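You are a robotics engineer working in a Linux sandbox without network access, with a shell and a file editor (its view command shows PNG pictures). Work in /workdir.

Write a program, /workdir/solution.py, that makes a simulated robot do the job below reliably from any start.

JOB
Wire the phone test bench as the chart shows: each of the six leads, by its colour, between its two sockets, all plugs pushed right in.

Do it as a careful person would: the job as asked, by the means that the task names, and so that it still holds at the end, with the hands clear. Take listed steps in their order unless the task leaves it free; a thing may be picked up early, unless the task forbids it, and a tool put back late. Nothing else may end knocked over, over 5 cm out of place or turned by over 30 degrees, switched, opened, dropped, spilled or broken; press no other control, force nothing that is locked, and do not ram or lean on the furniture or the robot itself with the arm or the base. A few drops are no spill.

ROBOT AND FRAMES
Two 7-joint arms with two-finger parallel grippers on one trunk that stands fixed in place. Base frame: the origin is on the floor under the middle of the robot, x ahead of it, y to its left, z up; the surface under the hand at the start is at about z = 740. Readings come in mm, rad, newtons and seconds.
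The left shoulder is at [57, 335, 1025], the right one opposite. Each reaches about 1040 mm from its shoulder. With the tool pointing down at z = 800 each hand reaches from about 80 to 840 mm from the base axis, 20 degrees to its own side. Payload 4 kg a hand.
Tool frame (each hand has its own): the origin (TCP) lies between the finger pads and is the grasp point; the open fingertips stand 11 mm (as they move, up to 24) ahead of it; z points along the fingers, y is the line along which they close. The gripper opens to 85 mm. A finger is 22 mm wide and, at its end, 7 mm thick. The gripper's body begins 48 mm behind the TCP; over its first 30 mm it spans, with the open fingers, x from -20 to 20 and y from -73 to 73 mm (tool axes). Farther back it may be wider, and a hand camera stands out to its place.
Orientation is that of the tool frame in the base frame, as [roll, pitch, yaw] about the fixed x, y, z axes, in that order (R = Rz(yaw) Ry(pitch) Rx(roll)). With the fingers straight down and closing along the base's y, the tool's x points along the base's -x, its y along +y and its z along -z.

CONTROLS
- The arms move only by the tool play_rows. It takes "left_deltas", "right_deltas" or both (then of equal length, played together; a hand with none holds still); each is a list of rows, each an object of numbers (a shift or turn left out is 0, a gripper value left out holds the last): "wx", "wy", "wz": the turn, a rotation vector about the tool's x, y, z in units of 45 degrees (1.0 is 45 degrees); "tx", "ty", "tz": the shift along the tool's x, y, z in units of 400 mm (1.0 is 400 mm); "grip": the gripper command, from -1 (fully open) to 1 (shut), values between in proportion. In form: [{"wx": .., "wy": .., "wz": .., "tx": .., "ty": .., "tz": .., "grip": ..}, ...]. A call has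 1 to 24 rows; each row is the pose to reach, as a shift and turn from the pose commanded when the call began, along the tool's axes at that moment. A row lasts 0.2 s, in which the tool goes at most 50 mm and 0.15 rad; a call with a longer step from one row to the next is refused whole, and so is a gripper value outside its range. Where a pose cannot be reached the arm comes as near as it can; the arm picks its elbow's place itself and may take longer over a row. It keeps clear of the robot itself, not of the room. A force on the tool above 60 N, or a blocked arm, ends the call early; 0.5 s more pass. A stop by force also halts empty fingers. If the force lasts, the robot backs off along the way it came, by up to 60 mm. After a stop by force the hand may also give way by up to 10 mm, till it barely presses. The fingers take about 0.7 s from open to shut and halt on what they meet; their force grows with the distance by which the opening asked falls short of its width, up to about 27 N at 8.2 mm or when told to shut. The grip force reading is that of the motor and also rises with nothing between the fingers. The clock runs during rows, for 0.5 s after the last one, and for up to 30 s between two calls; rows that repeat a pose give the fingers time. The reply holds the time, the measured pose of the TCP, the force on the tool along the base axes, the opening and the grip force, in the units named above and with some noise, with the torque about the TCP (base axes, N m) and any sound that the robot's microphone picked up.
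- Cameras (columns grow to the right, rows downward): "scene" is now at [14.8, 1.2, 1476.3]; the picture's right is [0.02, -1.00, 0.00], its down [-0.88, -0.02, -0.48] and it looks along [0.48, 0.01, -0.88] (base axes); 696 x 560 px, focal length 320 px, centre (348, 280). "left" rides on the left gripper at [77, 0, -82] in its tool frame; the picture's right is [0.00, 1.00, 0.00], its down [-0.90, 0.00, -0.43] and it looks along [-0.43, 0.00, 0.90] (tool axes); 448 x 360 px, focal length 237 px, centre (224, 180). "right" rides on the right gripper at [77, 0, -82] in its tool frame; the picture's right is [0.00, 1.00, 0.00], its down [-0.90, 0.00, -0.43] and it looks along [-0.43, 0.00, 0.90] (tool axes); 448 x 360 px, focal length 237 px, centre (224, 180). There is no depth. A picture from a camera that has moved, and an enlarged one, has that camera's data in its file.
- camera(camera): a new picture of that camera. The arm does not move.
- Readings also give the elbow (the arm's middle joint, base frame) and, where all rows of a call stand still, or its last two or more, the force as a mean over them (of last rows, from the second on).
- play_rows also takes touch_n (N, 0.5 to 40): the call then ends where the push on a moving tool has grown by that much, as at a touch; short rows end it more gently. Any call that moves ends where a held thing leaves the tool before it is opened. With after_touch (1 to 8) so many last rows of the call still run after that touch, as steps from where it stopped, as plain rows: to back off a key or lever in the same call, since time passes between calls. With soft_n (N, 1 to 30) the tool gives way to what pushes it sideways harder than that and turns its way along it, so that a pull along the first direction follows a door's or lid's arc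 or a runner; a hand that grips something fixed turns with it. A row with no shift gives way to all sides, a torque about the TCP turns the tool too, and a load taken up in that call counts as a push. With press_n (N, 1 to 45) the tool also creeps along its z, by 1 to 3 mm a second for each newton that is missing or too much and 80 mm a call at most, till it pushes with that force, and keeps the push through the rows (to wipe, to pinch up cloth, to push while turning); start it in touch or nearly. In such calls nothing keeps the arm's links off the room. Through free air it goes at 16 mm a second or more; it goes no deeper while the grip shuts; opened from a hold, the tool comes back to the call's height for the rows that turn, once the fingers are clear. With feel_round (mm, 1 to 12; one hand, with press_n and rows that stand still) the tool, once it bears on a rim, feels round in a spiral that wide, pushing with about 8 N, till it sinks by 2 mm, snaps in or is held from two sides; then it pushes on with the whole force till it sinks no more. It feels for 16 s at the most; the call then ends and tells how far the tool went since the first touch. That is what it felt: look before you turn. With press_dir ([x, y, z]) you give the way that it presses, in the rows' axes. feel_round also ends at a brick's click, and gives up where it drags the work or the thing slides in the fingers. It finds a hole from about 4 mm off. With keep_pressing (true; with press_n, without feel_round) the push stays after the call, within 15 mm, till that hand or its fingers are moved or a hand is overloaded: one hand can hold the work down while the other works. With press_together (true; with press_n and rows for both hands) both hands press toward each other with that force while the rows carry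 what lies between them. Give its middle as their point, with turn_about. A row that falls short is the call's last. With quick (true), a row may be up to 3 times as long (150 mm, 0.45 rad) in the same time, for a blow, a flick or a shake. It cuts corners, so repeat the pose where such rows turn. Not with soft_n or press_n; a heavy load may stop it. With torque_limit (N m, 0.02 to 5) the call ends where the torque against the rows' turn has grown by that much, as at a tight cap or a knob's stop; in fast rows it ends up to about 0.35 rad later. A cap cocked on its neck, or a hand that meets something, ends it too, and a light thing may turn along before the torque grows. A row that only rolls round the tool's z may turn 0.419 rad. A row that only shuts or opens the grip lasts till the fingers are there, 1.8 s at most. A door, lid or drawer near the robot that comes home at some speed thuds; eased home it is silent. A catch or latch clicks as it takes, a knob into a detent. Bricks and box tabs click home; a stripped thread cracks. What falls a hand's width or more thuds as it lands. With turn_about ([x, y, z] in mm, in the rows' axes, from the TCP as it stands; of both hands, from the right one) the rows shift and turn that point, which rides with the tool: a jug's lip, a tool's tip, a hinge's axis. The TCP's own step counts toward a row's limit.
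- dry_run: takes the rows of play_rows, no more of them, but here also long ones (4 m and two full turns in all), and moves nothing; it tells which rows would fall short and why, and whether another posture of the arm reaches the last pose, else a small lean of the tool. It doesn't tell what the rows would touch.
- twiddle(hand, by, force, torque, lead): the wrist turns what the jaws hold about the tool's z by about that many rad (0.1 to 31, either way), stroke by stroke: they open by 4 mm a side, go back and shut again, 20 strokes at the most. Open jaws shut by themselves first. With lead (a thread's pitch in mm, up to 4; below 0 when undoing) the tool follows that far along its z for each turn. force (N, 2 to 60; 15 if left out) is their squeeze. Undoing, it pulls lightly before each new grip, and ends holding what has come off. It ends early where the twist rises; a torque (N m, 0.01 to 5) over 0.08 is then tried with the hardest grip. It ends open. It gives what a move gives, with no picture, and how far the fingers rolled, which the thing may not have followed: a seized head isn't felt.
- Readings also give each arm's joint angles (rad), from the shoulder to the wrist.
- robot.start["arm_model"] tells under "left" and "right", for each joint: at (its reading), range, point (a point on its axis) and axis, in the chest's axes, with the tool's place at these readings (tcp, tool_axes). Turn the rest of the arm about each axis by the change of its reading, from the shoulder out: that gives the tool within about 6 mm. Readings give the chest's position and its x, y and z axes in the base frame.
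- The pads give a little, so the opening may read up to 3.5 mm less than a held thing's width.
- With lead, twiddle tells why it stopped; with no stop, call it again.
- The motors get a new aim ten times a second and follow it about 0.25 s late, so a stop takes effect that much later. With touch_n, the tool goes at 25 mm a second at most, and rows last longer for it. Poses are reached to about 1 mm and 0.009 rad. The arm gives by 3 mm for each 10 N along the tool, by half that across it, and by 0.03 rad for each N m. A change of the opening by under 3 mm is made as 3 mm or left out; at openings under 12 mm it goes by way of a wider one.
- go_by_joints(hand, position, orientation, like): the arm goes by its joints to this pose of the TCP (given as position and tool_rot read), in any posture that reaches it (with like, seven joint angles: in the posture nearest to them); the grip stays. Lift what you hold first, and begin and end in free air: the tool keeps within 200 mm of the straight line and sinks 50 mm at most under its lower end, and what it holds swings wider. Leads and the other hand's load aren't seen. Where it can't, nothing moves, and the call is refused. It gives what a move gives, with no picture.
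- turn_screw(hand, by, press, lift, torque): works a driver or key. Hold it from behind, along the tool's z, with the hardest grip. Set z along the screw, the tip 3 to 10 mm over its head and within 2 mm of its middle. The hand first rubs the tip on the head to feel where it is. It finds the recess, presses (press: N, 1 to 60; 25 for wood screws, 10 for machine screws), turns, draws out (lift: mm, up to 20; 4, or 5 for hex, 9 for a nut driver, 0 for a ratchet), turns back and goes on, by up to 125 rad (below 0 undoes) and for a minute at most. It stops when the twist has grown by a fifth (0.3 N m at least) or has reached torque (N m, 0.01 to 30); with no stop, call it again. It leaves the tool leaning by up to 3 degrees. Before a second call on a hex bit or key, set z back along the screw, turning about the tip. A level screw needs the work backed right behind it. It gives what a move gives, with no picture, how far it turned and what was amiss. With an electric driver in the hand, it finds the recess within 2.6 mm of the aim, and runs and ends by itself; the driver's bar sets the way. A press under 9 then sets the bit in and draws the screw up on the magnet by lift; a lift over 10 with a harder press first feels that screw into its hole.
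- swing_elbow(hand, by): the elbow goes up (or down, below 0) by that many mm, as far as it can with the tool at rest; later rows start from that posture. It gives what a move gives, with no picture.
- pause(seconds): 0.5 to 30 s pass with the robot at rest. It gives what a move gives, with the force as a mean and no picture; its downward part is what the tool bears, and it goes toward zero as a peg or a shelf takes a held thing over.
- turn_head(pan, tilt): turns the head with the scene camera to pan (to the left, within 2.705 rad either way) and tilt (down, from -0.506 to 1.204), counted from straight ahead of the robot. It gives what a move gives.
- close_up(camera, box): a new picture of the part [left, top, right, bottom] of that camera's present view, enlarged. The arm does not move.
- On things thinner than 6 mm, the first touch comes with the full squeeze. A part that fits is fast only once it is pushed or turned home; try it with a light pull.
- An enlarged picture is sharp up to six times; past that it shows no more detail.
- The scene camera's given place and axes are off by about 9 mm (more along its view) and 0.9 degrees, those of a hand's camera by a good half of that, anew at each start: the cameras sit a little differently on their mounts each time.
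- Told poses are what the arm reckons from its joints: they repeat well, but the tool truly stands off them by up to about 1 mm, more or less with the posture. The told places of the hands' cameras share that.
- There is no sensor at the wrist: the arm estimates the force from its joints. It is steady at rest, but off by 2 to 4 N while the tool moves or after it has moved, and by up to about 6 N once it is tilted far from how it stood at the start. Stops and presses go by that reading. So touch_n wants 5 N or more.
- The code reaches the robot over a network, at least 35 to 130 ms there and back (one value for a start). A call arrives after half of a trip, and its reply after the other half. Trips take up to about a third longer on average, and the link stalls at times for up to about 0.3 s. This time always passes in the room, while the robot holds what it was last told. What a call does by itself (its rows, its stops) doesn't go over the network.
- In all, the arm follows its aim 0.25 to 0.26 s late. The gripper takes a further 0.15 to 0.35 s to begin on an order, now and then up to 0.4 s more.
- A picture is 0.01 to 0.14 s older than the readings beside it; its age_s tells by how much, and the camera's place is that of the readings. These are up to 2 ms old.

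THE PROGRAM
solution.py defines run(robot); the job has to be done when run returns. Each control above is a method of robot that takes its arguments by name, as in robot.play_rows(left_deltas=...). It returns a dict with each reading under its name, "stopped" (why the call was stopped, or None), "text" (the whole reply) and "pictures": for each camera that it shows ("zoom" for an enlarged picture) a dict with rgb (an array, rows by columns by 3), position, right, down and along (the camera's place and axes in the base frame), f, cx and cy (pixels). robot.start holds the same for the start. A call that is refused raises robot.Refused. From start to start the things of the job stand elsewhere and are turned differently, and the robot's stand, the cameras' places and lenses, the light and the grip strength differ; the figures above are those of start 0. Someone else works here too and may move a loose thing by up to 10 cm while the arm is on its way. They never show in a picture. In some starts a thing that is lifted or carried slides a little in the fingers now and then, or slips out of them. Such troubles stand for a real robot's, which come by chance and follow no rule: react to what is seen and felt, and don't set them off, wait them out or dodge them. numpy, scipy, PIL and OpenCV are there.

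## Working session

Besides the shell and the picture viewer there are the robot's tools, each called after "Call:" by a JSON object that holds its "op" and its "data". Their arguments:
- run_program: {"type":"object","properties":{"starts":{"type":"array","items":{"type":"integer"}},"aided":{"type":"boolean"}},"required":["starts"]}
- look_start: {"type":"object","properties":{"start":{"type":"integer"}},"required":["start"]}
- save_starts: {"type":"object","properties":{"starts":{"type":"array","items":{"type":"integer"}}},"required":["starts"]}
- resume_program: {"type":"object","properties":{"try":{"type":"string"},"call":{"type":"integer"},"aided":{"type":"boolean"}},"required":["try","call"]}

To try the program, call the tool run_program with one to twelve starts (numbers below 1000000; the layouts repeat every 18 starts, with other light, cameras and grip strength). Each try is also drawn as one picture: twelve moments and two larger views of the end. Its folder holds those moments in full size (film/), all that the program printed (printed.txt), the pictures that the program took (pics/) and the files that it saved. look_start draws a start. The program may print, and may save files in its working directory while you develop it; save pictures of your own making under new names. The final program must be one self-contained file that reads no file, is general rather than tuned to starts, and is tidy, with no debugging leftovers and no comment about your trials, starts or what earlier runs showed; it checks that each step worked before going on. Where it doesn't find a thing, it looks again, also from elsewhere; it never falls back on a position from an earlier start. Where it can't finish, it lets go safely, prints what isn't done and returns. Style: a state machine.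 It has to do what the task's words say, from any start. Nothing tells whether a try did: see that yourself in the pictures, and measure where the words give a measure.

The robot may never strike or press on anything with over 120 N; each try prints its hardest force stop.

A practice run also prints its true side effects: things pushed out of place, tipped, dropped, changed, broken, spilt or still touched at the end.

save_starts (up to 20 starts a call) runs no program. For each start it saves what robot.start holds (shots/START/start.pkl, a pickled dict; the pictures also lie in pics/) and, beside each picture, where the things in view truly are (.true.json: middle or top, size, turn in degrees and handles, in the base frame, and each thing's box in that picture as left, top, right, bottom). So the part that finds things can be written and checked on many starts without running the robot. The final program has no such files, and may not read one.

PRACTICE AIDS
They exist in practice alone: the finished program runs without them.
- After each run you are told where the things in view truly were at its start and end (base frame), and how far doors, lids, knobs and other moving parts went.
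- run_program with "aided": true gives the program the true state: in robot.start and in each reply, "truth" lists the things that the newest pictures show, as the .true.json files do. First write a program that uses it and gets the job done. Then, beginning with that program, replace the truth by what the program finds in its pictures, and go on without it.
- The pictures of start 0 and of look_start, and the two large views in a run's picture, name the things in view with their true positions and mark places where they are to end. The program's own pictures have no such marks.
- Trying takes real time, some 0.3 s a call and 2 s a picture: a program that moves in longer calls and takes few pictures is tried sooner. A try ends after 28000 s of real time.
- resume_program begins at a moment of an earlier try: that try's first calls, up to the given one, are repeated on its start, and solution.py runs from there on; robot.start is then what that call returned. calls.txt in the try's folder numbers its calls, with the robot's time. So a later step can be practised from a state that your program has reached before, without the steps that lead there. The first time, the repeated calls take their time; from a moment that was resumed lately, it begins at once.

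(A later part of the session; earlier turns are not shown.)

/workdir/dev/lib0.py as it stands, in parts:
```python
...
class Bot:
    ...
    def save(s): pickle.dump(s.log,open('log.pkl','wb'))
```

Call:
{"op": "run_program", "data": {"starts": [0]}}

```text
start 0: the program ran to its end; ended at 32 s after 40 calls; force stops 0; side effects: none; picture: runs/003_start0/film.png
truly, at the start (base frame, mm): black lead middle [305.0, 22.0, 742.0]; black plug middle [310.0, 341.0, 745.0], turned -1.0 degrees; black plug middle [297.0, -298.0, 745.0], turned 179.0 degrees; green lead middle [342.0, 235.0, 743.0]; green plug middle [346.0, 384.0, 745.0], turned -2.0 degrees; green plug middle [335.0, 85.0, 745.0], turned 178.0 degrees; white lead middle [366.0, -236.0, 742.0]; white plug middle [355.0, -45.0, 744.0], turned 3.0 degrees; white plug middle [374.0, -428.0, 744.0], turned -177.0 degrees; red lead middle [442.0, 233.0, 744.0]; red plug middle [448.0, 386.0, 745.0], turned -19.0 degrees; red plug middle [484.0, 82.0, 746.0], turned -166.0 degrees; blue lead middle [393.0, -162.0, 742.0]; blue plug middle [390.0, 15.0, 744.0], turned 1.0 degrees; blue plug middle [394.0, -338.0, 744.0], turned -179.0 degrees; yellow lead middle [450.0, 78.0, 742.0]
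truly, at the end (base frame, mm): black lead middle [305.0, 22.0, 742.0]; black plug middle [310.0, 341.0, 745.0], turned -1.0 degrees; black plug middle [297.0, -298.0, 745.0], turned 179.0 degrees; green lead middle [342.0, 235.0, 743.0]; green plug middle [346.0, 384.0, 745.0], turned -2.0 degrees; green plug middle [335.0, 85.0, 745.0], turned 178.0 degrees; white lead middle [366.0, -236.0, 742.0]; white plug middle [355.0, -45.0, 744.0], turned 3.0 degrees; white plug middle [374.0, -428.0, 744.0], turned -177.0 degrees; red lead middle [442.0, 233.0, 744.0]; red plug middle [448.0, 386.0, 745.0], turned -19.0 degrees; red plug middle [484.0, 82.0, 746.0], turned -166.0 degrees; blue lead middle [393.0, -162.0, 742.0]; blue plug middle [390.0, 15.0, 744.0], turned 1.0 degrees; blue plug middle [394.0, -338.0, 744.0], turned -179.0 degrees; yellow lead middle [450.0, 78.0, 742.0]
, 0.19, 1.031, 2.752]
right_elbow: [202.2, -361.0, 1419.9]
right joints allow a turn about the tool's z of: [6.283, -1.396]
chest position: [-0.1, -0.2, 1024.6]
chest axes: [[1.0, 0.0, 0.0], [0.0, 1.0, 0.0], [0.0, 0.0, 1.0]]
head pan, tilt: [0.017, 1.075]
move left t=3.1 real=4 err=[-0.3 -0.2 -0.1] [0.02 0.   0.09] F=[-0.3, -0.5, -1.8] gap=85.1 q=[-0.421, 0.829, -1.136, 1.623, 0.794, 1.218, 2.253] stop=None pics=[]
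move left t=4.5 real=6 err=[ 0.5 -0.6  0. ] [0.08 0.1  0.05] F=[0.0, 0.9, 0.2] gap=85.1 q=[-0.12, 1.162, -1.019, 0.906, 0.654, 1.794, 2.506] stop=None pics=[]
move left t=7.7 real=9 err=[-0.8  0.8 -0.5] [-0.31  0.11 -0.01] F=[0.2, 2.2, -0.7] gap=85.1 q=[-0.152, 0.588, -0.859, 2.365, 1.902, 0.747, 0.878] stop=None pics=[]
move right t=10.0 real=13 err=[ 0.  -0.8  0.5] [-0.03 -0.    0.03] F=[0.2, -0.4, -0.4] gap=85.1 q=[0.211, 0.684, -0.419, 1.501, 0.307, 1.021, 2.435] stop=None pics=[]
move right t=12.0 real=14 err=[-0.3  1.2 -1. ] [-0.03 -0.    0.09] F=[0.5, -1.2, 0.6] gap=85.1 q=[-0.007, 0.621, -0.442, 1.635, 0.311, 0.955, 2.599] stop=None pics=[]
move left t=13.1 real=16 err=[-0.9 -0.4 -0.8] [-0.02 -0.03 -0.23] F=[0.5, 2.6, 1.1] gap=10.3 q=[0.131, 0.555, -0.911, 2.44, 1.866, 1.031, 0.62] stop=None pics=[]
move right t=17.4 real=19 err=[ 25.1 -10.    3.2] [ -8.17   7.56 -14.34] F=[-0.8, -3.1, 1.9] gap=85.1 q=[-0.654, 2.138, -2.492, 2.231, 1.501, 1.63, 3.065] stop=stopped in row 13 (right hand): the arm was blocked (upper arm on something outside); the commanded pose is now the measured one pics=[]
move left t=19.9 real=24 err=[ 0.4 -0.8  0.3] [-0.09  0.   -0.15] F=[1.2, -0.8, -0.7] gap=10.3 q=[-0.147, 0.834, -1.206, 1.682, 0.826, 1.223, 1.887] stop=None pics=[]
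move left t=23.4 real=29 err=[-0.1  0.   0.4] [-0.06  0.32  0.01] F=[0.9, -1.5, 0.4] gap=10.3 q=[-0.101, 1.454, -1.998, 1.682, 1.389, 1.976, 3.068] stop=None pics=[]
grip left 1 t=24.8 gap=0.0 f=19.3 F=[1.0, -1.5, 0.2] pos=[449.7, 100.0, 900.0] stop=None
grip left 0.8 t=26.1 gap=8.1 f=0.0 F=[1.1, -1.6, 0.2] pos=[449.7, 100.0, 900.0] stop=None
grip left 0.6 t=27.3 gap=16.8 f=0.1 F=[1.1, -1.5, 0.2] pos=[449.7, 100.0, 900.0] stop=None
grip left 0.4 t=28.3 gap=26.0 f=0.0 F=[1.1, -1.5, 0.2] pos=[449.7, 100.0, 900.0] stop=None
grip left 0 t=29.5 gap=42.8 f=0.1 F=[0.9, -1.6, 0.2] pos=[449.7, 100.0, 900.0] stop=None
grip left -0.5 t=30.8 gap=63.9 f=0.0 F=[1.0, -1.6, 0.1] pos=[449.7, 100.0, 900.0] stop=None
grip left -1 t=32.0 gap=84.9 f=0.2 F=[1.0, -1.5, 0.1] pos=[449.7, 100.0, 900.0] stop=None
```

```bash
cd /workdir; d=$(ls -d runs/* | tail -1); cat $d/printed.txt; ls $d $d/pics
```

```text
move right t=1.6 real=2 err=[-0.2 -0.3  0.4] [ 0.21 -0.   -0.02] F=[0.6, -0.4, 0.6] gap=85.1 q=[-0.169, 0.36, -0.489, 1.796, 0.19, 1.031, 2.752] stop=None pics=[]
clock: 1.6
left_position: [539.9, 265.3, 1018.7]
left_tool_rot: [-3.14, 0.002, -3.14]
left_wrist_force: [0.2, 0.2, -0.1]
left_wrist_torque: [0.0, 0.04, -0.03]
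left_finger_gap: 85.1
left_finger_force: 0.1
left_joint angles: [-0.492, 0.737, -1.243, 1.354, 0.691, 1.517, 2.449]
left_elbow: [301.1, 470.1, 1341.0]
right_position: [449.8, -250.3, 950.4]
right_tool_rot: [3.138, 0.0, -3.142]
right_wrist_force: [0.6, -0.4, 0.6]
right_wrist_torque: [0.06, 0.08, -0.02]
right_finger_gap: 85.1
right_finger_force: 0.1
right_joint angles: [-0.169, 0.36, -0.489, 1.796, 0.19, 1.031, 2.752]
right_elbow: [202.2, -361.0, 1419.9]
right joints allow a turn about the tool's z of: [6.283, -1.396]
chest position: [-0.1, -0.2, 1024.6]
chest axes: [[1.0, 0.0, 0.0], [0.0, 1.0, 0.0], [0.0, 0.0, 1.0]]
head pan, tilt: [0.017, 1.075]
move left t=3.1 real=4 err=[-0.3 -0.2 -0.1] [0.02 0.   0.09] F=[-0.3, -0.5, -1.8] gap=85.1 q=[-0.421, 0.829, -1.136, 1.623, 0.794, 1.218, 2.253] stop=None pics=[]
move left t=4.5 real=6 err=[ 0.5 -0.6  0. ] [0.08 0.1  0.05] F=[0.0, 0.9, 0.2] gap=85.1 q=[-0.12, 1.162, -1.019, 0.906, 0.654, 1.794, 2.506] stop=None pics=[]
move left t=7.7 real=9 err=[-0.8  0.8 -0.5] [-0.31  0.11 -0.01] F=[0.2, 2.2, -0.7] gap=85.1 q=[-0.152, 0.588, -0.859, 2.365, 1.902, 0.747, 0.878] stop=None pics=[]
move right t=10.0 real=13 err=[ 0.  -0.8  0.5] [-0.03 -0.    0.03] F=[0.2, -0.4, -0.4] gap=85.1 q=[0.211, 0.684, -0.419, 1.501, 0.307, 1.021, 2.435] stop=None pics=[]
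move right t=12.0 real=14 err=[-0.3  1.2 -1. ] [-0.03 -0.    0.09] F=[0.5, -1.2, 0.6] gap=85.1 q=[-0.007, 0.621, -0.442, 1.635, 0.311, 0.955, 2.599] stop=None pics=[]
move left t=13.1 real=16 err=[-0.9 -0.4 -0.8] [-0.02 -0.03 -0.23] F=[0.5, 2.6, 1.1] gap=10.3 q=[0.131, 0.555, -0.911, 2.44, 1.866, 1.031, 0.62] stop=None pics=[]
move right t=17.4 real=19 err=[ 25.1 -10.    3.2] [ -8.17   7.56 -14.34] F=[-0.8, -3.1, 1.9] gap=85.1 q=[-0.654, 2.138, -2.492, 2.231, 1.501, 1.63, 3.065] stop=stopped in row 13 (right hand): the arm was blocked (upper arm on something outside); the commanded pose is now the measured one pics=[]
move left t=19.9 real=24 err=[ 0.4 -0.8  0.3] [-0.09  0.   -0.15] F=[1.2, -0.8, -0.7] gap=10.3 q=[-0.147, 0.834, -1.206, 1.682, 0.826, 1.223, 1.887] stop=None pics=[]
move left t=23.4 real=29 err=[-0.1  0.   0.4] [-0.06  0.32  0.01] F=[0.9, -1.5, 0.4] gap=10.3 q=[-0.101, 1.454, -1.998, 1.682, 1.389, 1.976, 3.068] stop=None pics=[]
grip left 1 t=24.8 gap=0.0 f=19.3 F=[1.0, -1.5, 0.2] pos=[449.7, 100.0, 900.0] stop=None
grip left 0.8 t=26.1 gap=8.1 f=0.0 F=[1.1, -1.6, 0.2] pos=[449.7, 100.0, 900.0] stop=None
grip left 0.6 t=27.3 gap=16.8 f=0.1 F=[1.1, -1.5, 0.2] pos=[449.7, 100.0, 900.0] stop=None
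grip left 0.4 t=28.3 gap=26.0 f=0.0 F=[1.1, -1.5, 0.2] pos=[449.7, 100.0, 900.0] stop=None
grip left 0 t=29.5 gap=42.8 f=0.1 F=[0.9, -1.6, 0.2] pos=[449.7, 100.0, 900.0] stop=None
grip left -0.5 t=30.8 gap=63.9 f=0.0 F=[1.0, -1.6, 0.1] pos=[449.7, 100.0, 900.0] stop=None
grip left -1 t=32.0 gap=84.9 f=0.2 F=[1.0, -1.5, 0.1] pos=[449.7, 100.0, 900.0] stop=None
runs/003_start0:
calls.txt
film
film.png
log.pkl
pics
printed.txt
solution.py

runs/003_start0/pics:
000_left.json
000_left.png
000_right.json
000_right.png
000_scene.json
000_scene.png
003_left.json
003_left.png
004_zoom.json
004_zoom.png
006_left.json
006_left.png
007_zoom.json
007_zoom.png
008_zoom.json
008_zoom.png
011_left.json
011_left.png
013_right.json
013_right.png
015_right.json
015_right.png
019_right.json
019_right.png
020_zoom.json
020_zoom.png
021_zoom.json
021_zoom.png
024_right.json
024_right.png
025_zoom.json
025_zoom.png
027_right.json
027_right.png
028_zoom.json
028_zoom.png
029_left.json
029_left.png
031_zoom.json
031_zoom.png
034_zoom.json
034_zoom.png
036_zoom.json
036_zoom.png
038_zoom.json
038_zoom.png
040_zoom.json
040_zoom.png
043_zoom.json
043_zoom.png
045_zoom.json
045_zoom.png
```

```bash
cd /workdir; cat > dev/mont.py <<'E'
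import sys,glob
from PIL import Image, ImageDraw
def mont(fs,out,cols=4,rot=False,sz=(448,360)):
    rows=(len(fs)+cols-1)//cols
    M=Image.new('RGB',(sz[0]*cols,sz[1]*rows))
    for i,f in enumerate(fs):
        im=Image.open(f).convert('RGB')
        if rot and im.size[0]==448: im=im.rotate(180)
        im=im.resize(sz); ImageDraw.Draw(im).text((3,3),f.split('/')[-1],fill=(255,0,255))
        M.paste(im,((i%cols)*sz[0],(i//cols)*sz[1]))
    M.save(out)
if __name__=='__main__':
    d=sys.argv[1]
    if d=='last': d=sorted(glob.glob('/workdir/runs/*'))[-1]
    fs=sorted(f for f in glob.glob(d+'/pics/*.png') if '000_' not in f)
    a=int(sys.argv[2]) if len(sys.argv)>2 else 0; b=int(sys.argv[3]) if len(sys.argv)>3 else 12
    print(len(fs)); mont(fs[a:b],sys.argv[4] if len(sys.argv)>4 else '/tmp/a.png',rot=True)
E
python3 dev/mont.py last 0 11; python3 dev/mont.py last 11 23 /tmp/b.png
```

```text
23
23
```

View /tmp/a.png

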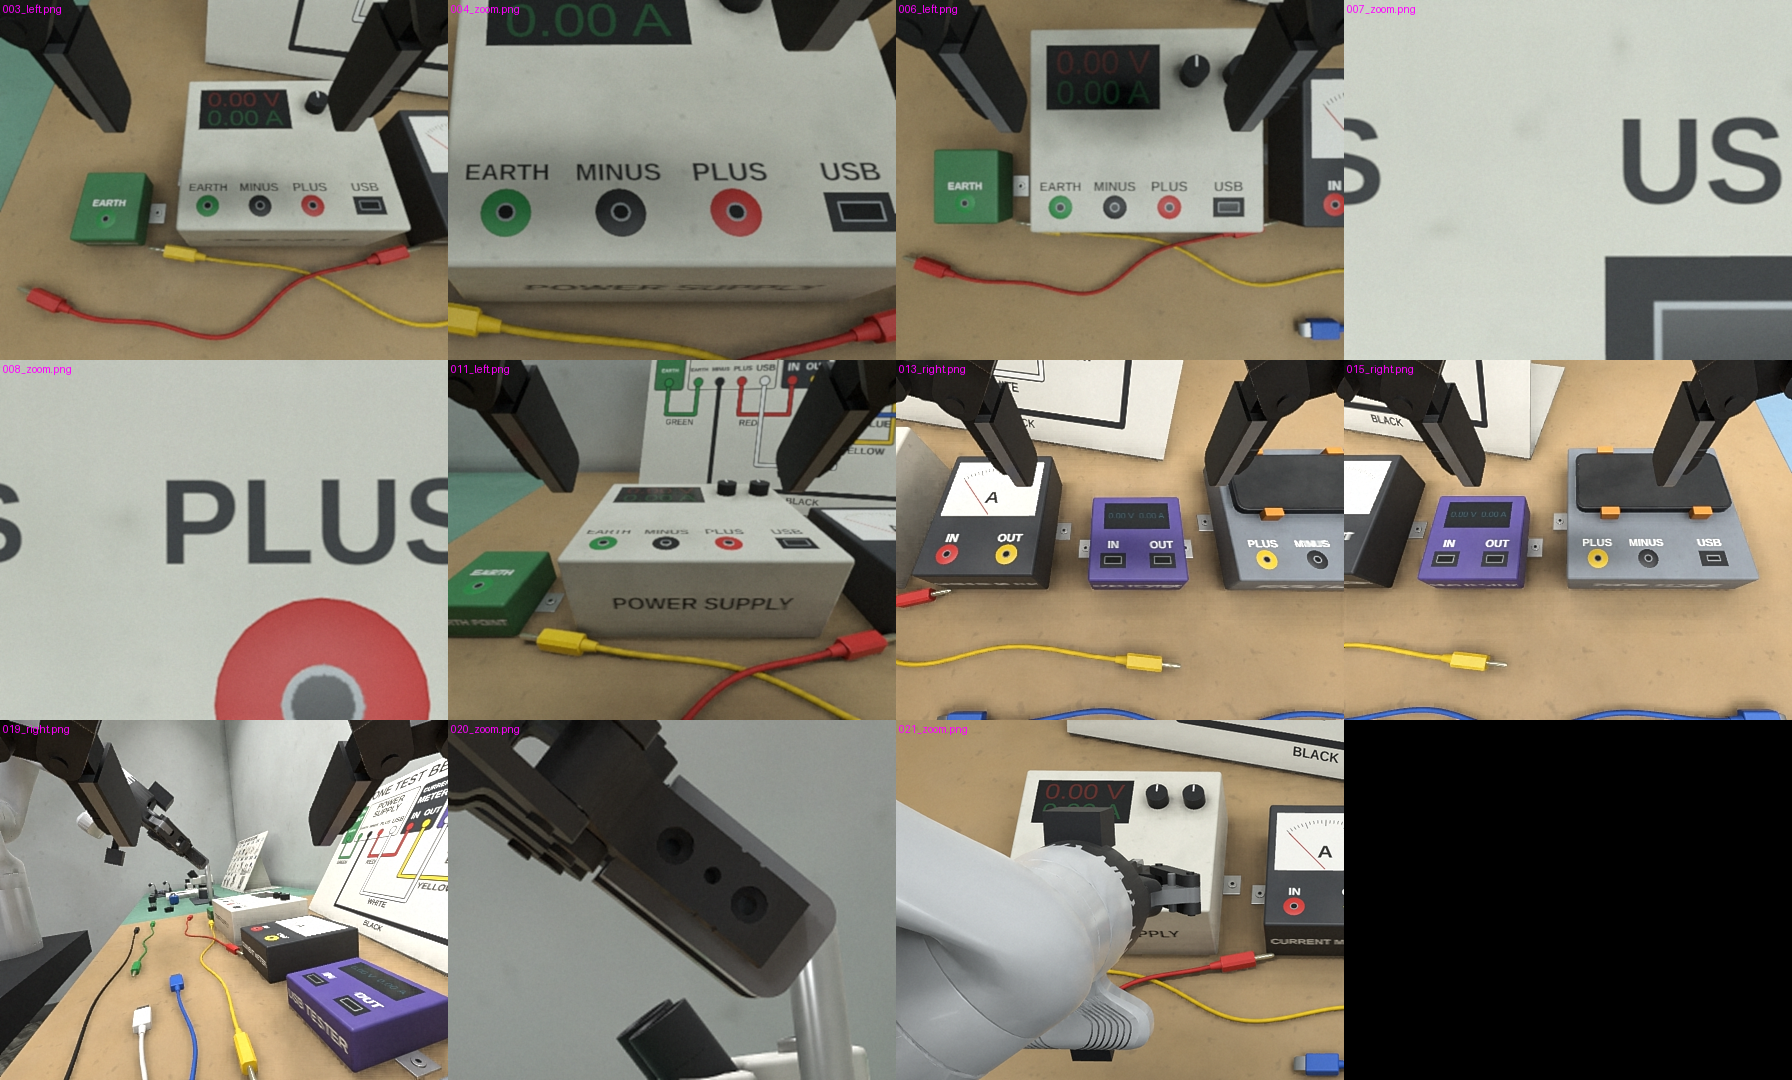

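View /workdir/runs/003_start0/film.png

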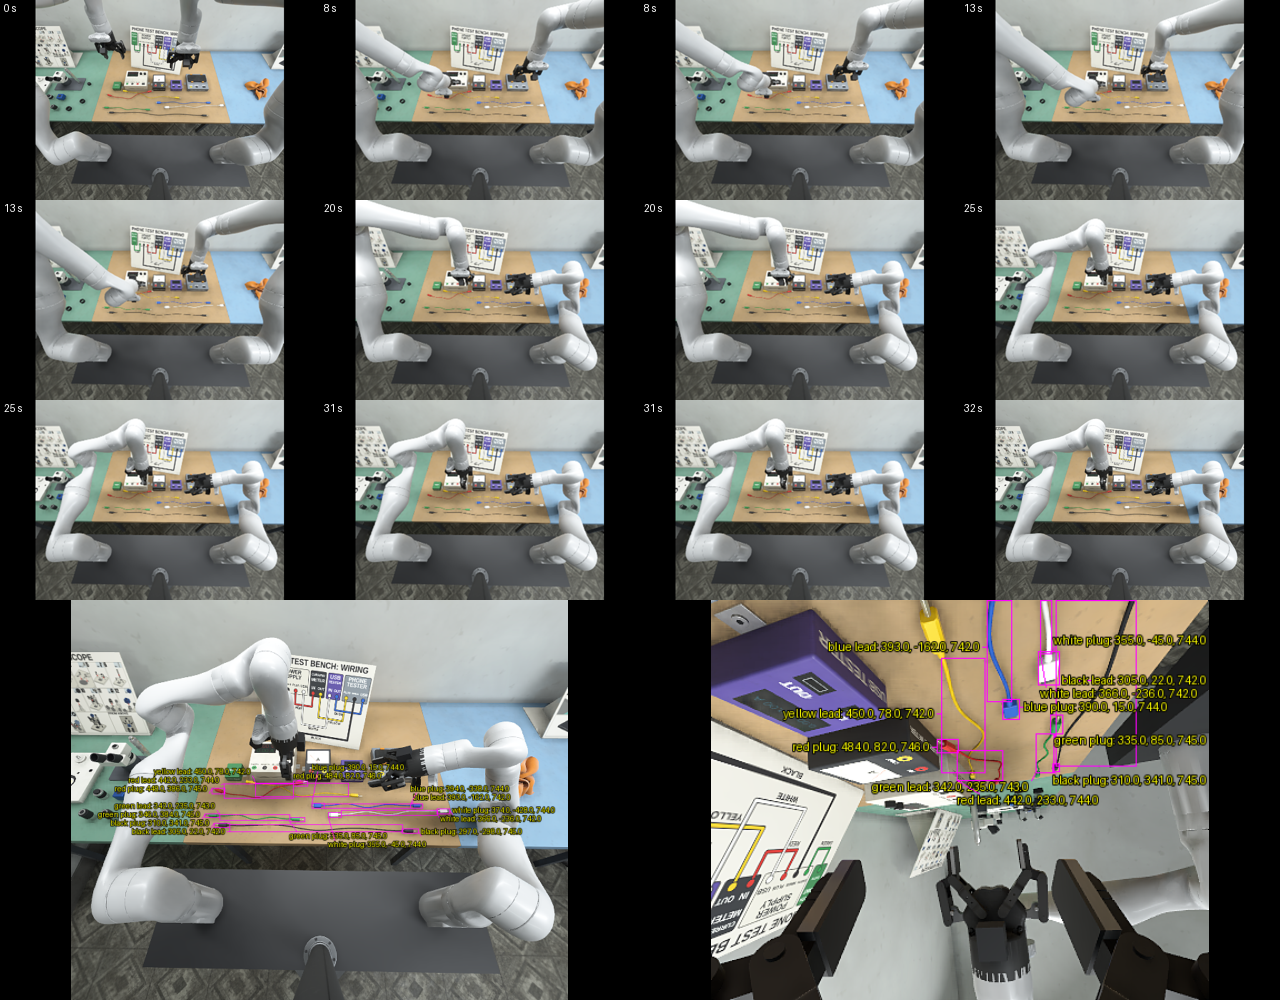

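View /tmp/b.png

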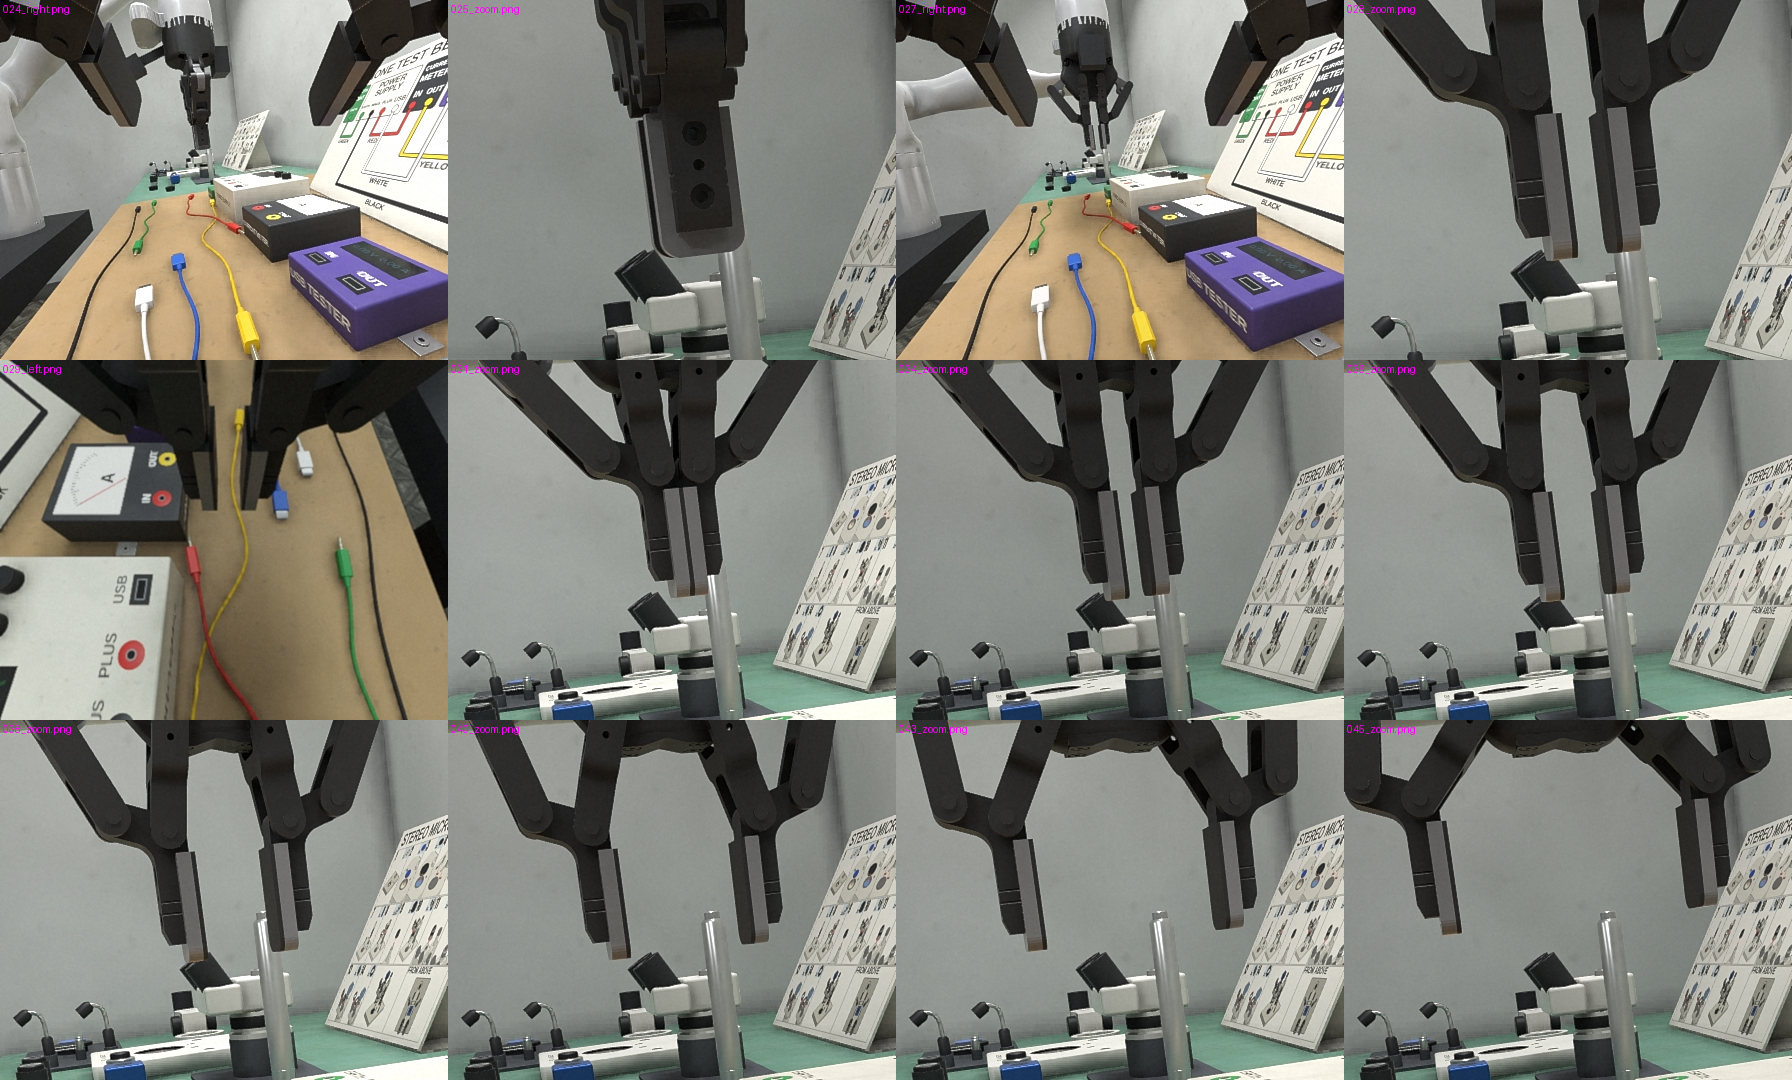

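```bash
cd /workdir/dev; cat > vis0.py <<'E'
import numpy as np, cv2, json, glob, pickle
from PIL import Image
np.set_printoptions(precision=2,suppress=True,linewidth=200)
def load(f):
    j=json.load(open(f.replace('.png','.json'))); j['rgb']=np.array(Image.open(f).convert('RGB')); return j
def axes(p): return np.column_stack([p['right'],p['down'],p['along']])
def proj(p,X):
    v=(np.asarray(X,float)-p['position'])@axes(p); return p['f']*v[...,:2]/v[...,2:]+[p['cx'],p['cy']]
def ray(p,u):
    u=np.asarray(u,float); v=np.concatenate([(u-[p['cx'],p['cy']])/p['f'],np.ones(u.shape[:-1]+(1,))],-1)@axes(p).T
    return v/np.linalg.norm(v,axis=-1,keepdims=True)
def onz(p,u,z):
    d=ray(p,u); o=np.array(p['position']); return o+d*((z-o[2])/d[...,2:])
def tri(obs):
    A=np.zeros((3,3));b=np.zeros(3)
    for p,u in obs:
        d=ray(p,u); M=np.eye(3)-np.outer(d,d); A+=M; b+=M@p['position']
    X=np.linalg.solve(A,b); return X,[np.linalg.norm(np.cross(X-p['position'],ray(p,u))) for p,u in obs]
def ortho(p,x0,x1,y0,y1,z,s):
    xs=np.arange(x1,x0,-s); ys=np.arange(y1,y0,-s)
    G=np.stack([*np.meshgrid(xs,ys,indexing='ij'),np.full((len(xs),len(ys)),z)],-1)
    u=(proj(p,G)-0.5).astype(np.float32)
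    return cv2.remap(p['rgb'],u[...,0],u[...,1],cv2.INTER_LINEAR)
E
python3 - <<'E'
from vis0 import *
d='../runs/003_start0/pics/'
P={k:load(d+k+'.png') for k in ['003_left','006_left','011_left','029_left','013_right','015_right','024_right','000_right','000_left']}
def r(u,ox,oy): return [448-(u[0]-ox),360-(u[1]-oy)]
for name,a,b,c in [('earth',(105.5,218),(964,203),(478,585)),('psuE',(207.5,205),(1060,207),(603,542.5)),('psuM',(260,205),(1114.5,207),(665.5,542.5)),('psuP',(313,205),(1169,207),(729,542.5)),('psuU',(370,205),(1228.5,207),(796,542.5))]:
    print(name,*tri([(P['003_left'],r(a,0,0)),(P['006_left'],r(b,896,0)),(P['011_left'],r(c,448,360))]))
for name,a,b in [('tin',(1112.5,560),(1445,558.5)),('tout',(1162,560),(1495,558.5)),('pP',(1267,560),(1598,558.5)),('pM',(1317,560),(1648.5,558.5))]:
    print(name,*tri([(P['013_right'],r(a,896,360)),(P['015_right'],r(b,1344,360))]))
for k in P:
    p=P[k]
L=pickle.load(open('../runs/003_start0/log.pkl','rb'))
from scipy.spatial.transform import Rotation as Rot
for n,k,r_,last in L:
    if n=='camera':
        c=k['camera']; p=r_['pictures'][c]; R=Rot.from_euler('xyz',last[c+'_tool_rot']).as_matrix()
        print(c,R.T@(p['position']-np.array(last[c+'_position'])),np.round((R.T@axes(p)).T.ravel(),4).tolist(),list(r_.keys())[:4])
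print(L[2][2]['text'])
print([ (n,len(r_)) for n,k,r_,last in L[:6]])
E
```

```text
earth [505.8  342.87 766.01] [np.float64(1.8921418265027194), np.float64(1.1554280057046276), np.float64(0.9814072496525287)]
psuE [505.88 245.41 802.63] [np.float64(1.8543525085752572), np.float64(0.7216444600286722), np.float64(1.2538383728699907)]
psuM [505.94 203.81 802.82] [np.float64(1.74575059940533), np.float64(0.37311867759098283), np.float64(1.4341271497190549)]
psuP [506.04 161.88 802.96] [np.float64(1.5650329517165957), np.float64(0.3939554709469583), np.float64(1.181361337865782)]
psuU [506.22 116.82 803.11] [np.float64(1.344562000568749), np.float64(0.1580445130321305), np.float64(1.5017436189316937)]
tin [515.99 -95.48 771.  ] [np.float64(0.1512933613670851), np.float64(0.15129336136712576)]
tout [ 516.1  -137.89  770.75] [np.float64(0.16041224802968035), np.float64(0.16041224802963466)]
pP [ 514.46 -224.91  775.15] [np.float64(0.1650193749226777), np.float64(0.1650193749227315)]
pM [ 514.58 -266.95  774.89] [np.float64(0.17412930135322274), np.float64(0.17412930135309018)]
left [ 76.8    0.76 -80.6 ] [-0.0002, 1.0, 0.0003, -0.902, -0.0001, -0.4317, -0.4317, -0.0004, 0.902] ['stopped', 'text', 'taken', 'pictures']
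left [ 76.4    0.48 -80.61] [-0.0007, 1.0, -0.0, -0.9024, -0.0006, -0.431, -0.431, -0.0002, 0.9024] ['stopped', 'text', 'taken', 'pictures']
left [ 76.92   0.26 -80.96] [-0.0003, 1.0, -0.0011, -0.903, -0.0008, -0.4296, -0.4296, 0.0009, 0.903] ['stopped', 'text', 'taken', 'pictures']
right [ 76.2  -1.3 -81. ] [-0.0001, 1.0, -0.0015, -0.9023, -0.0007, -0.431, -0.431, 0.0013, 0.9023] ['stopped', 'text', 'taken', 'pictures']
right [ 76.    -1.23 -80.7 ] [-0.0009, 1.0, -0.0009, -0.9027, -0.0013, -0.4302, -0.4302, 0.0004, 0.9027] ['stopped', 'text', 'taken', 'pictures']
right [ 77.65  -1.03 -82.35] [0.0003, 1.0001, -0.0004, -0.9027, 0.0, -0.4301, -0.4301, 0.0006, 0.9028] ['stopped', 'text', 'taken', 'pictures']
right [ 77.9   -1.07 -82.11] [0.0005, 1.0001, -0.0015, -0.9021, -0.0003, -0.4315, -0.4315, 0.0016, 0.9021] ['stopped', 'text', 'taken', 'pictures']
right [ 77.9   -1.07 -82.11] [0.0008, 1.0001, -0.0019, -0.9021, -0.0001, -0.4313, -0.4314, 0.0019, 0.9021] ['stopped', 'text', 'taken', 'pictures']
left [ 77.32  -0.03 -80.58] [0.0002, 1.0, -0.0019, -0.9039, -0.0006, -0.4278, -0.4278, 0.0017, 0.9039] ['stopped', 'text', 'taken', 'pictures']
taken
[('play_rows', 24), ('play_rows', 24), ('camera', 4), ('close_up', 4), ('play_rows', 24), ('camera', 4)]
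```

```bash
cd /workdir/dev; cat > kin0.py <<'E'
import numpy as np
from scipy.spatial.transform import Rotation as Rot
def skew(a): return np.array([[0,-a[2],a[1]],[a[2],0,-a[0]],[-a[1],a[0],0]])
class Kin:
    def __init__(s,start,h):
        m=start['arm_model'][h]; C=np.array(start['chest axes']).T; c=np.array(start['chest position'])
        s.at=np.array(m['at']); s.lim=np.array(m['range']); s.pt=np.array(m['point'])@C.T+c
        ax=np.array(m['axis'])@C.T; s.ax=ax/np.linalg.norm(ax,axis=1,keepdims=True)
        s.tcp=C@m['tcp']+c; s.R0=Rot.from_matrix(C@np.array(m['tool_axes']).T).as_matrix()
        s.K=np.array([skew(a) for a in s.ax]); s.K2=s.K@s.K
    def fk(s,q):
        q=np.asarray(q,float); d=q-s.at; sh=d.shape[:-1]
        R=np.broadcast_to(np.eye(3),sh+(3,3)); t=np.zeros(sh+(3,)); P=[];A=[]
        for i in range(7):
            P.append(R@s.pt[i]+t); A.append(R@s.ax[i])
            Ri=np.eye(3)+np.sin(d[...,i,None,None])*s.K[i]+(1-np.cos(d[...,i,None,None]))*s.K2[i]
            R=R@Ri; t=P[-1]-R@s.pt[i]
        return R@s.tcp+t,R@s.R0,np.stack(P,-2),np.stack(A,-2)
    def jac(s,q,L=300.):
        p,R,P,A=s.fk(q)
        return p,R,np.concatenate([np.cross(A,p[...,None,:]-P)/L,A],-1).swapaxes(-1,-2)
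    def ik(s,q,p,R,it=30,clip=True,W=None):
        q=np.array(q,float)
        for _ in range(it):
            a,B,J=s.jac(q)
            e=np.concatenate([(p-a)/300,Rot.from_matrix(R@B.swapaxes(-1,-2)).as_rotvec()],-1)
            Jt=J.swapaxes(-1,-2)
            if W is not None: Jt=Jt*W[:,None]
            dq=(Jt@np.linalg.solve(J@Jt+1e-3*np.eye(6),e[...,None]))[...,0]
            dq/=np.maximum(1,np.abs(dq).max(-1,keepdims=True)/0.5)
            q=q+dq
            if clip: q=np.clip(q,s.lim[:,0],s.lim[:,1])
        return q,np.linalg.norm(e,axis=-1)
E
python3 - <<'E'
import pickle
from kin0 import *
np.set_printoptions(precision=2,suppress=True,linewidth=200)
st=pickle.load(open('../shots/0/start.pkl','rb'))
L=pickle.load(open('../runs/003_start0/log.pkl','rb'))
K={h:Kin(st,h) for h in ['left','right']}
prev=st
for n,k,r,last in L:
    if n!='play_rows': continue
    h='left' if 'left_deltas' in k else 'right'
    q0=np.array(prev[h+'_joint angles']); q1=np.array(r[h+'_joint angles'])
    p0,R0,_,_=K[h].fk(q0); p1,R1,P,_=K[h].fk(q1)
    w=Rot.from_matrix(R0.T@R1).as_rotvec(); q=q0
    for f in np.linspace(0,1,30): q,e=K[h].ik(q,p0+f*(p1-p0),R0@Rot.from_rotvec(w*f).as_matrix(),it=3)
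    print(h,'fkerr',p1-r[h+'_position'],'real',q1,'pred',q,'elb',P[3],K[h].fk(q)[2][3])
    prev=r
E
```

```text
right fkerr [ 0.13  0.76 -0.43] real [-0.17  0.36 -0.49  1.8   0.19  1.03  2.75] pred [-0.16  0.36 -0.48  1.8   0.18  1.03  2.76] elb [ 202.4  -360.6  1419.42] [ 201.96 -359.2  1419.68]
left fkerr [ 0.37  1.16 -0.57] real [-0.42  0.83 -1.14  1.62  0.79  1.22  2.25] pred [-0.42  0.84 -1.15  1.62  0.8   1.23  2.25] elb [ 335.61  463.31 1313.17] [ 336.94  465.34 1310.95]
left fkerr [-0.42 -0.1  -0.42] real [-0.12  1.16 -1.02  0.91  0.65  1.79  2.51] pred [-0.12  1.17 -1.03  0.91  0.66  1.8   2.5 ] elb [ 439.95  384.2  1196.86] [ 440.38  385.02 1195.64]
left fkerr [0.61 0.59 0.28] real [-0.15  0.59 -0.86  2.37  1.9   0.75  0.88] pred [-0.13  0.58 -0.83  2.37  1.91  0.73  0.87] elb [ 285.38  372.06 1377.39] [ 282.03  367.54 1380.01]
right fkerr [ 0.01 -0.08 -0.07] real [ 0.21  0.68 -0.42  1.5   0.31  1.02  2.44] pred [ 0.21  0.69 -0.43  1.5   0.31  1.02  2.43] elb [ 319.3  -280.58 1352.32] [ 319.84 -281.45 1352.03]
right fkerr [ 0.6  -0.37  0.05] real [-0.01  0.62 -0.44  1.64  0.31  0.95  2.6 ] pred [ 0.    0.62 -0.43  1.64  0.3   0.95  2.61] elb [ 302.62 -337.75 1368.36] [ 301.92 -335.95 1368.89]
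left fkerr [-0.19 -0.15 -0.22] real [ 0.13  0.56 -0.91  2.44  1.87  1.03  0.62] pred [ 0.13  0.56 -0.91  2.44  1.87  1.03  0.62] elb [ 276.38  309.2  1384.88] [ 276.97  309.58 1384.55]
right fkerr [-0.8   0.3  -0.52] real [-0.65  2.14 -2.49  2.23  1.5   1.63  3.06] pred [-1.01  1.7  -1.85  2.22  1.31  0.91  3.05] elb [ 333.23 -560.6   801.86] [ 271.4  -691.14  976.65]
left fkerr [ 0.23 -0.43  0.36] real [-0.15  0.83 -1.21  1.68  0.83  1.22  1.89] pred [-0.13  0.8  -1.16  1.68  0.79  1.19  1.92] elb [ 362.68  384.29 1311.77] [ 355.06  378.49 1320.61]
left fkerr [-0.05  0.48 -0.23] real [-0.1   1.45 -2.    1.68  1.39  1.98  3.07] pred [-0.19  1.2  -1.68  1.68  1.18  1.63  3.05] elb [ 473.41  386.33 1079.5 ] [ 440.48  414.17 1183.37]
left fkerr [-0.21  0.19 -0.49] real [-0.1   1.45 -1.99  1.68  1.39  1.98  3.06] pred [-0.08  1.48 -2.03  1.68  1.41  2.02  3.05] elb [ 473.47  385.05 1080.34] [ 475.65  379.2  1068.43]
left fkerr [-0.21  0.19 -0.49] real [-0.1   1.45 -1.99  1.68  1.39  1.98  3.06] pred [-0.08  1.48 -2.03  1.68  1.41  2.01  3.05] elb [ 473.47  385.05 1080.34] [ 475.43  379.86 1069.71]
left fkerr [-0.21  0.19 -0.49] real [-0.1   1.45 -1.99  1.68  1.39  1.98  3.06] pred [-0.08  1.48 -2.03  1.68  1.41  2.01  3.05] elb [ 473.47  385.05 1080.34] [ 475.43  379.86 1069.71]
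left fkerr [-0.21  0.19 -0.49] real [-0.1   1.45 -1.99  1.68  1.39  1.98  3.06] pred [-0.08  1.48 -2.03  1.68  1.41  2.01  3.05] elb [ 473.47  385.05 1080.34] [ 475.43  379.86 1069.71]
left fkerr [-0.21  0.19 -0.49] real [-0.1   1.45 -1.99  1.68  1.39  1.98  3.06] pred [-0.08  1.48 -2.03  1.68  1.41  2.01  3.05] elb [ 473.47  385.05 1080.34] [ 475.43  379.86 1069.71]
left fkerr [-0.21  0.19 -0.49] real [-0.1   1.45 -1.99  1.68  1.39  1.98  3.06] pred [-0.08  1.48 -2.03  1.68  1.41  2.01  3.05] elb [ 473.47  385.05 1080.34] [ 475.43  379.86 1069.71]
left fkerr [-0.21  0.19 -0.49] real [-0.1   1.45 -1.99  1.68  1.39  1.98  3.06] pred [-0.08  1.48 -2.03  1.68  1.41  2.01  3.05] elb [ 473.47  385.05 1080.34] [ 475.43  379.86 1069.71]
```

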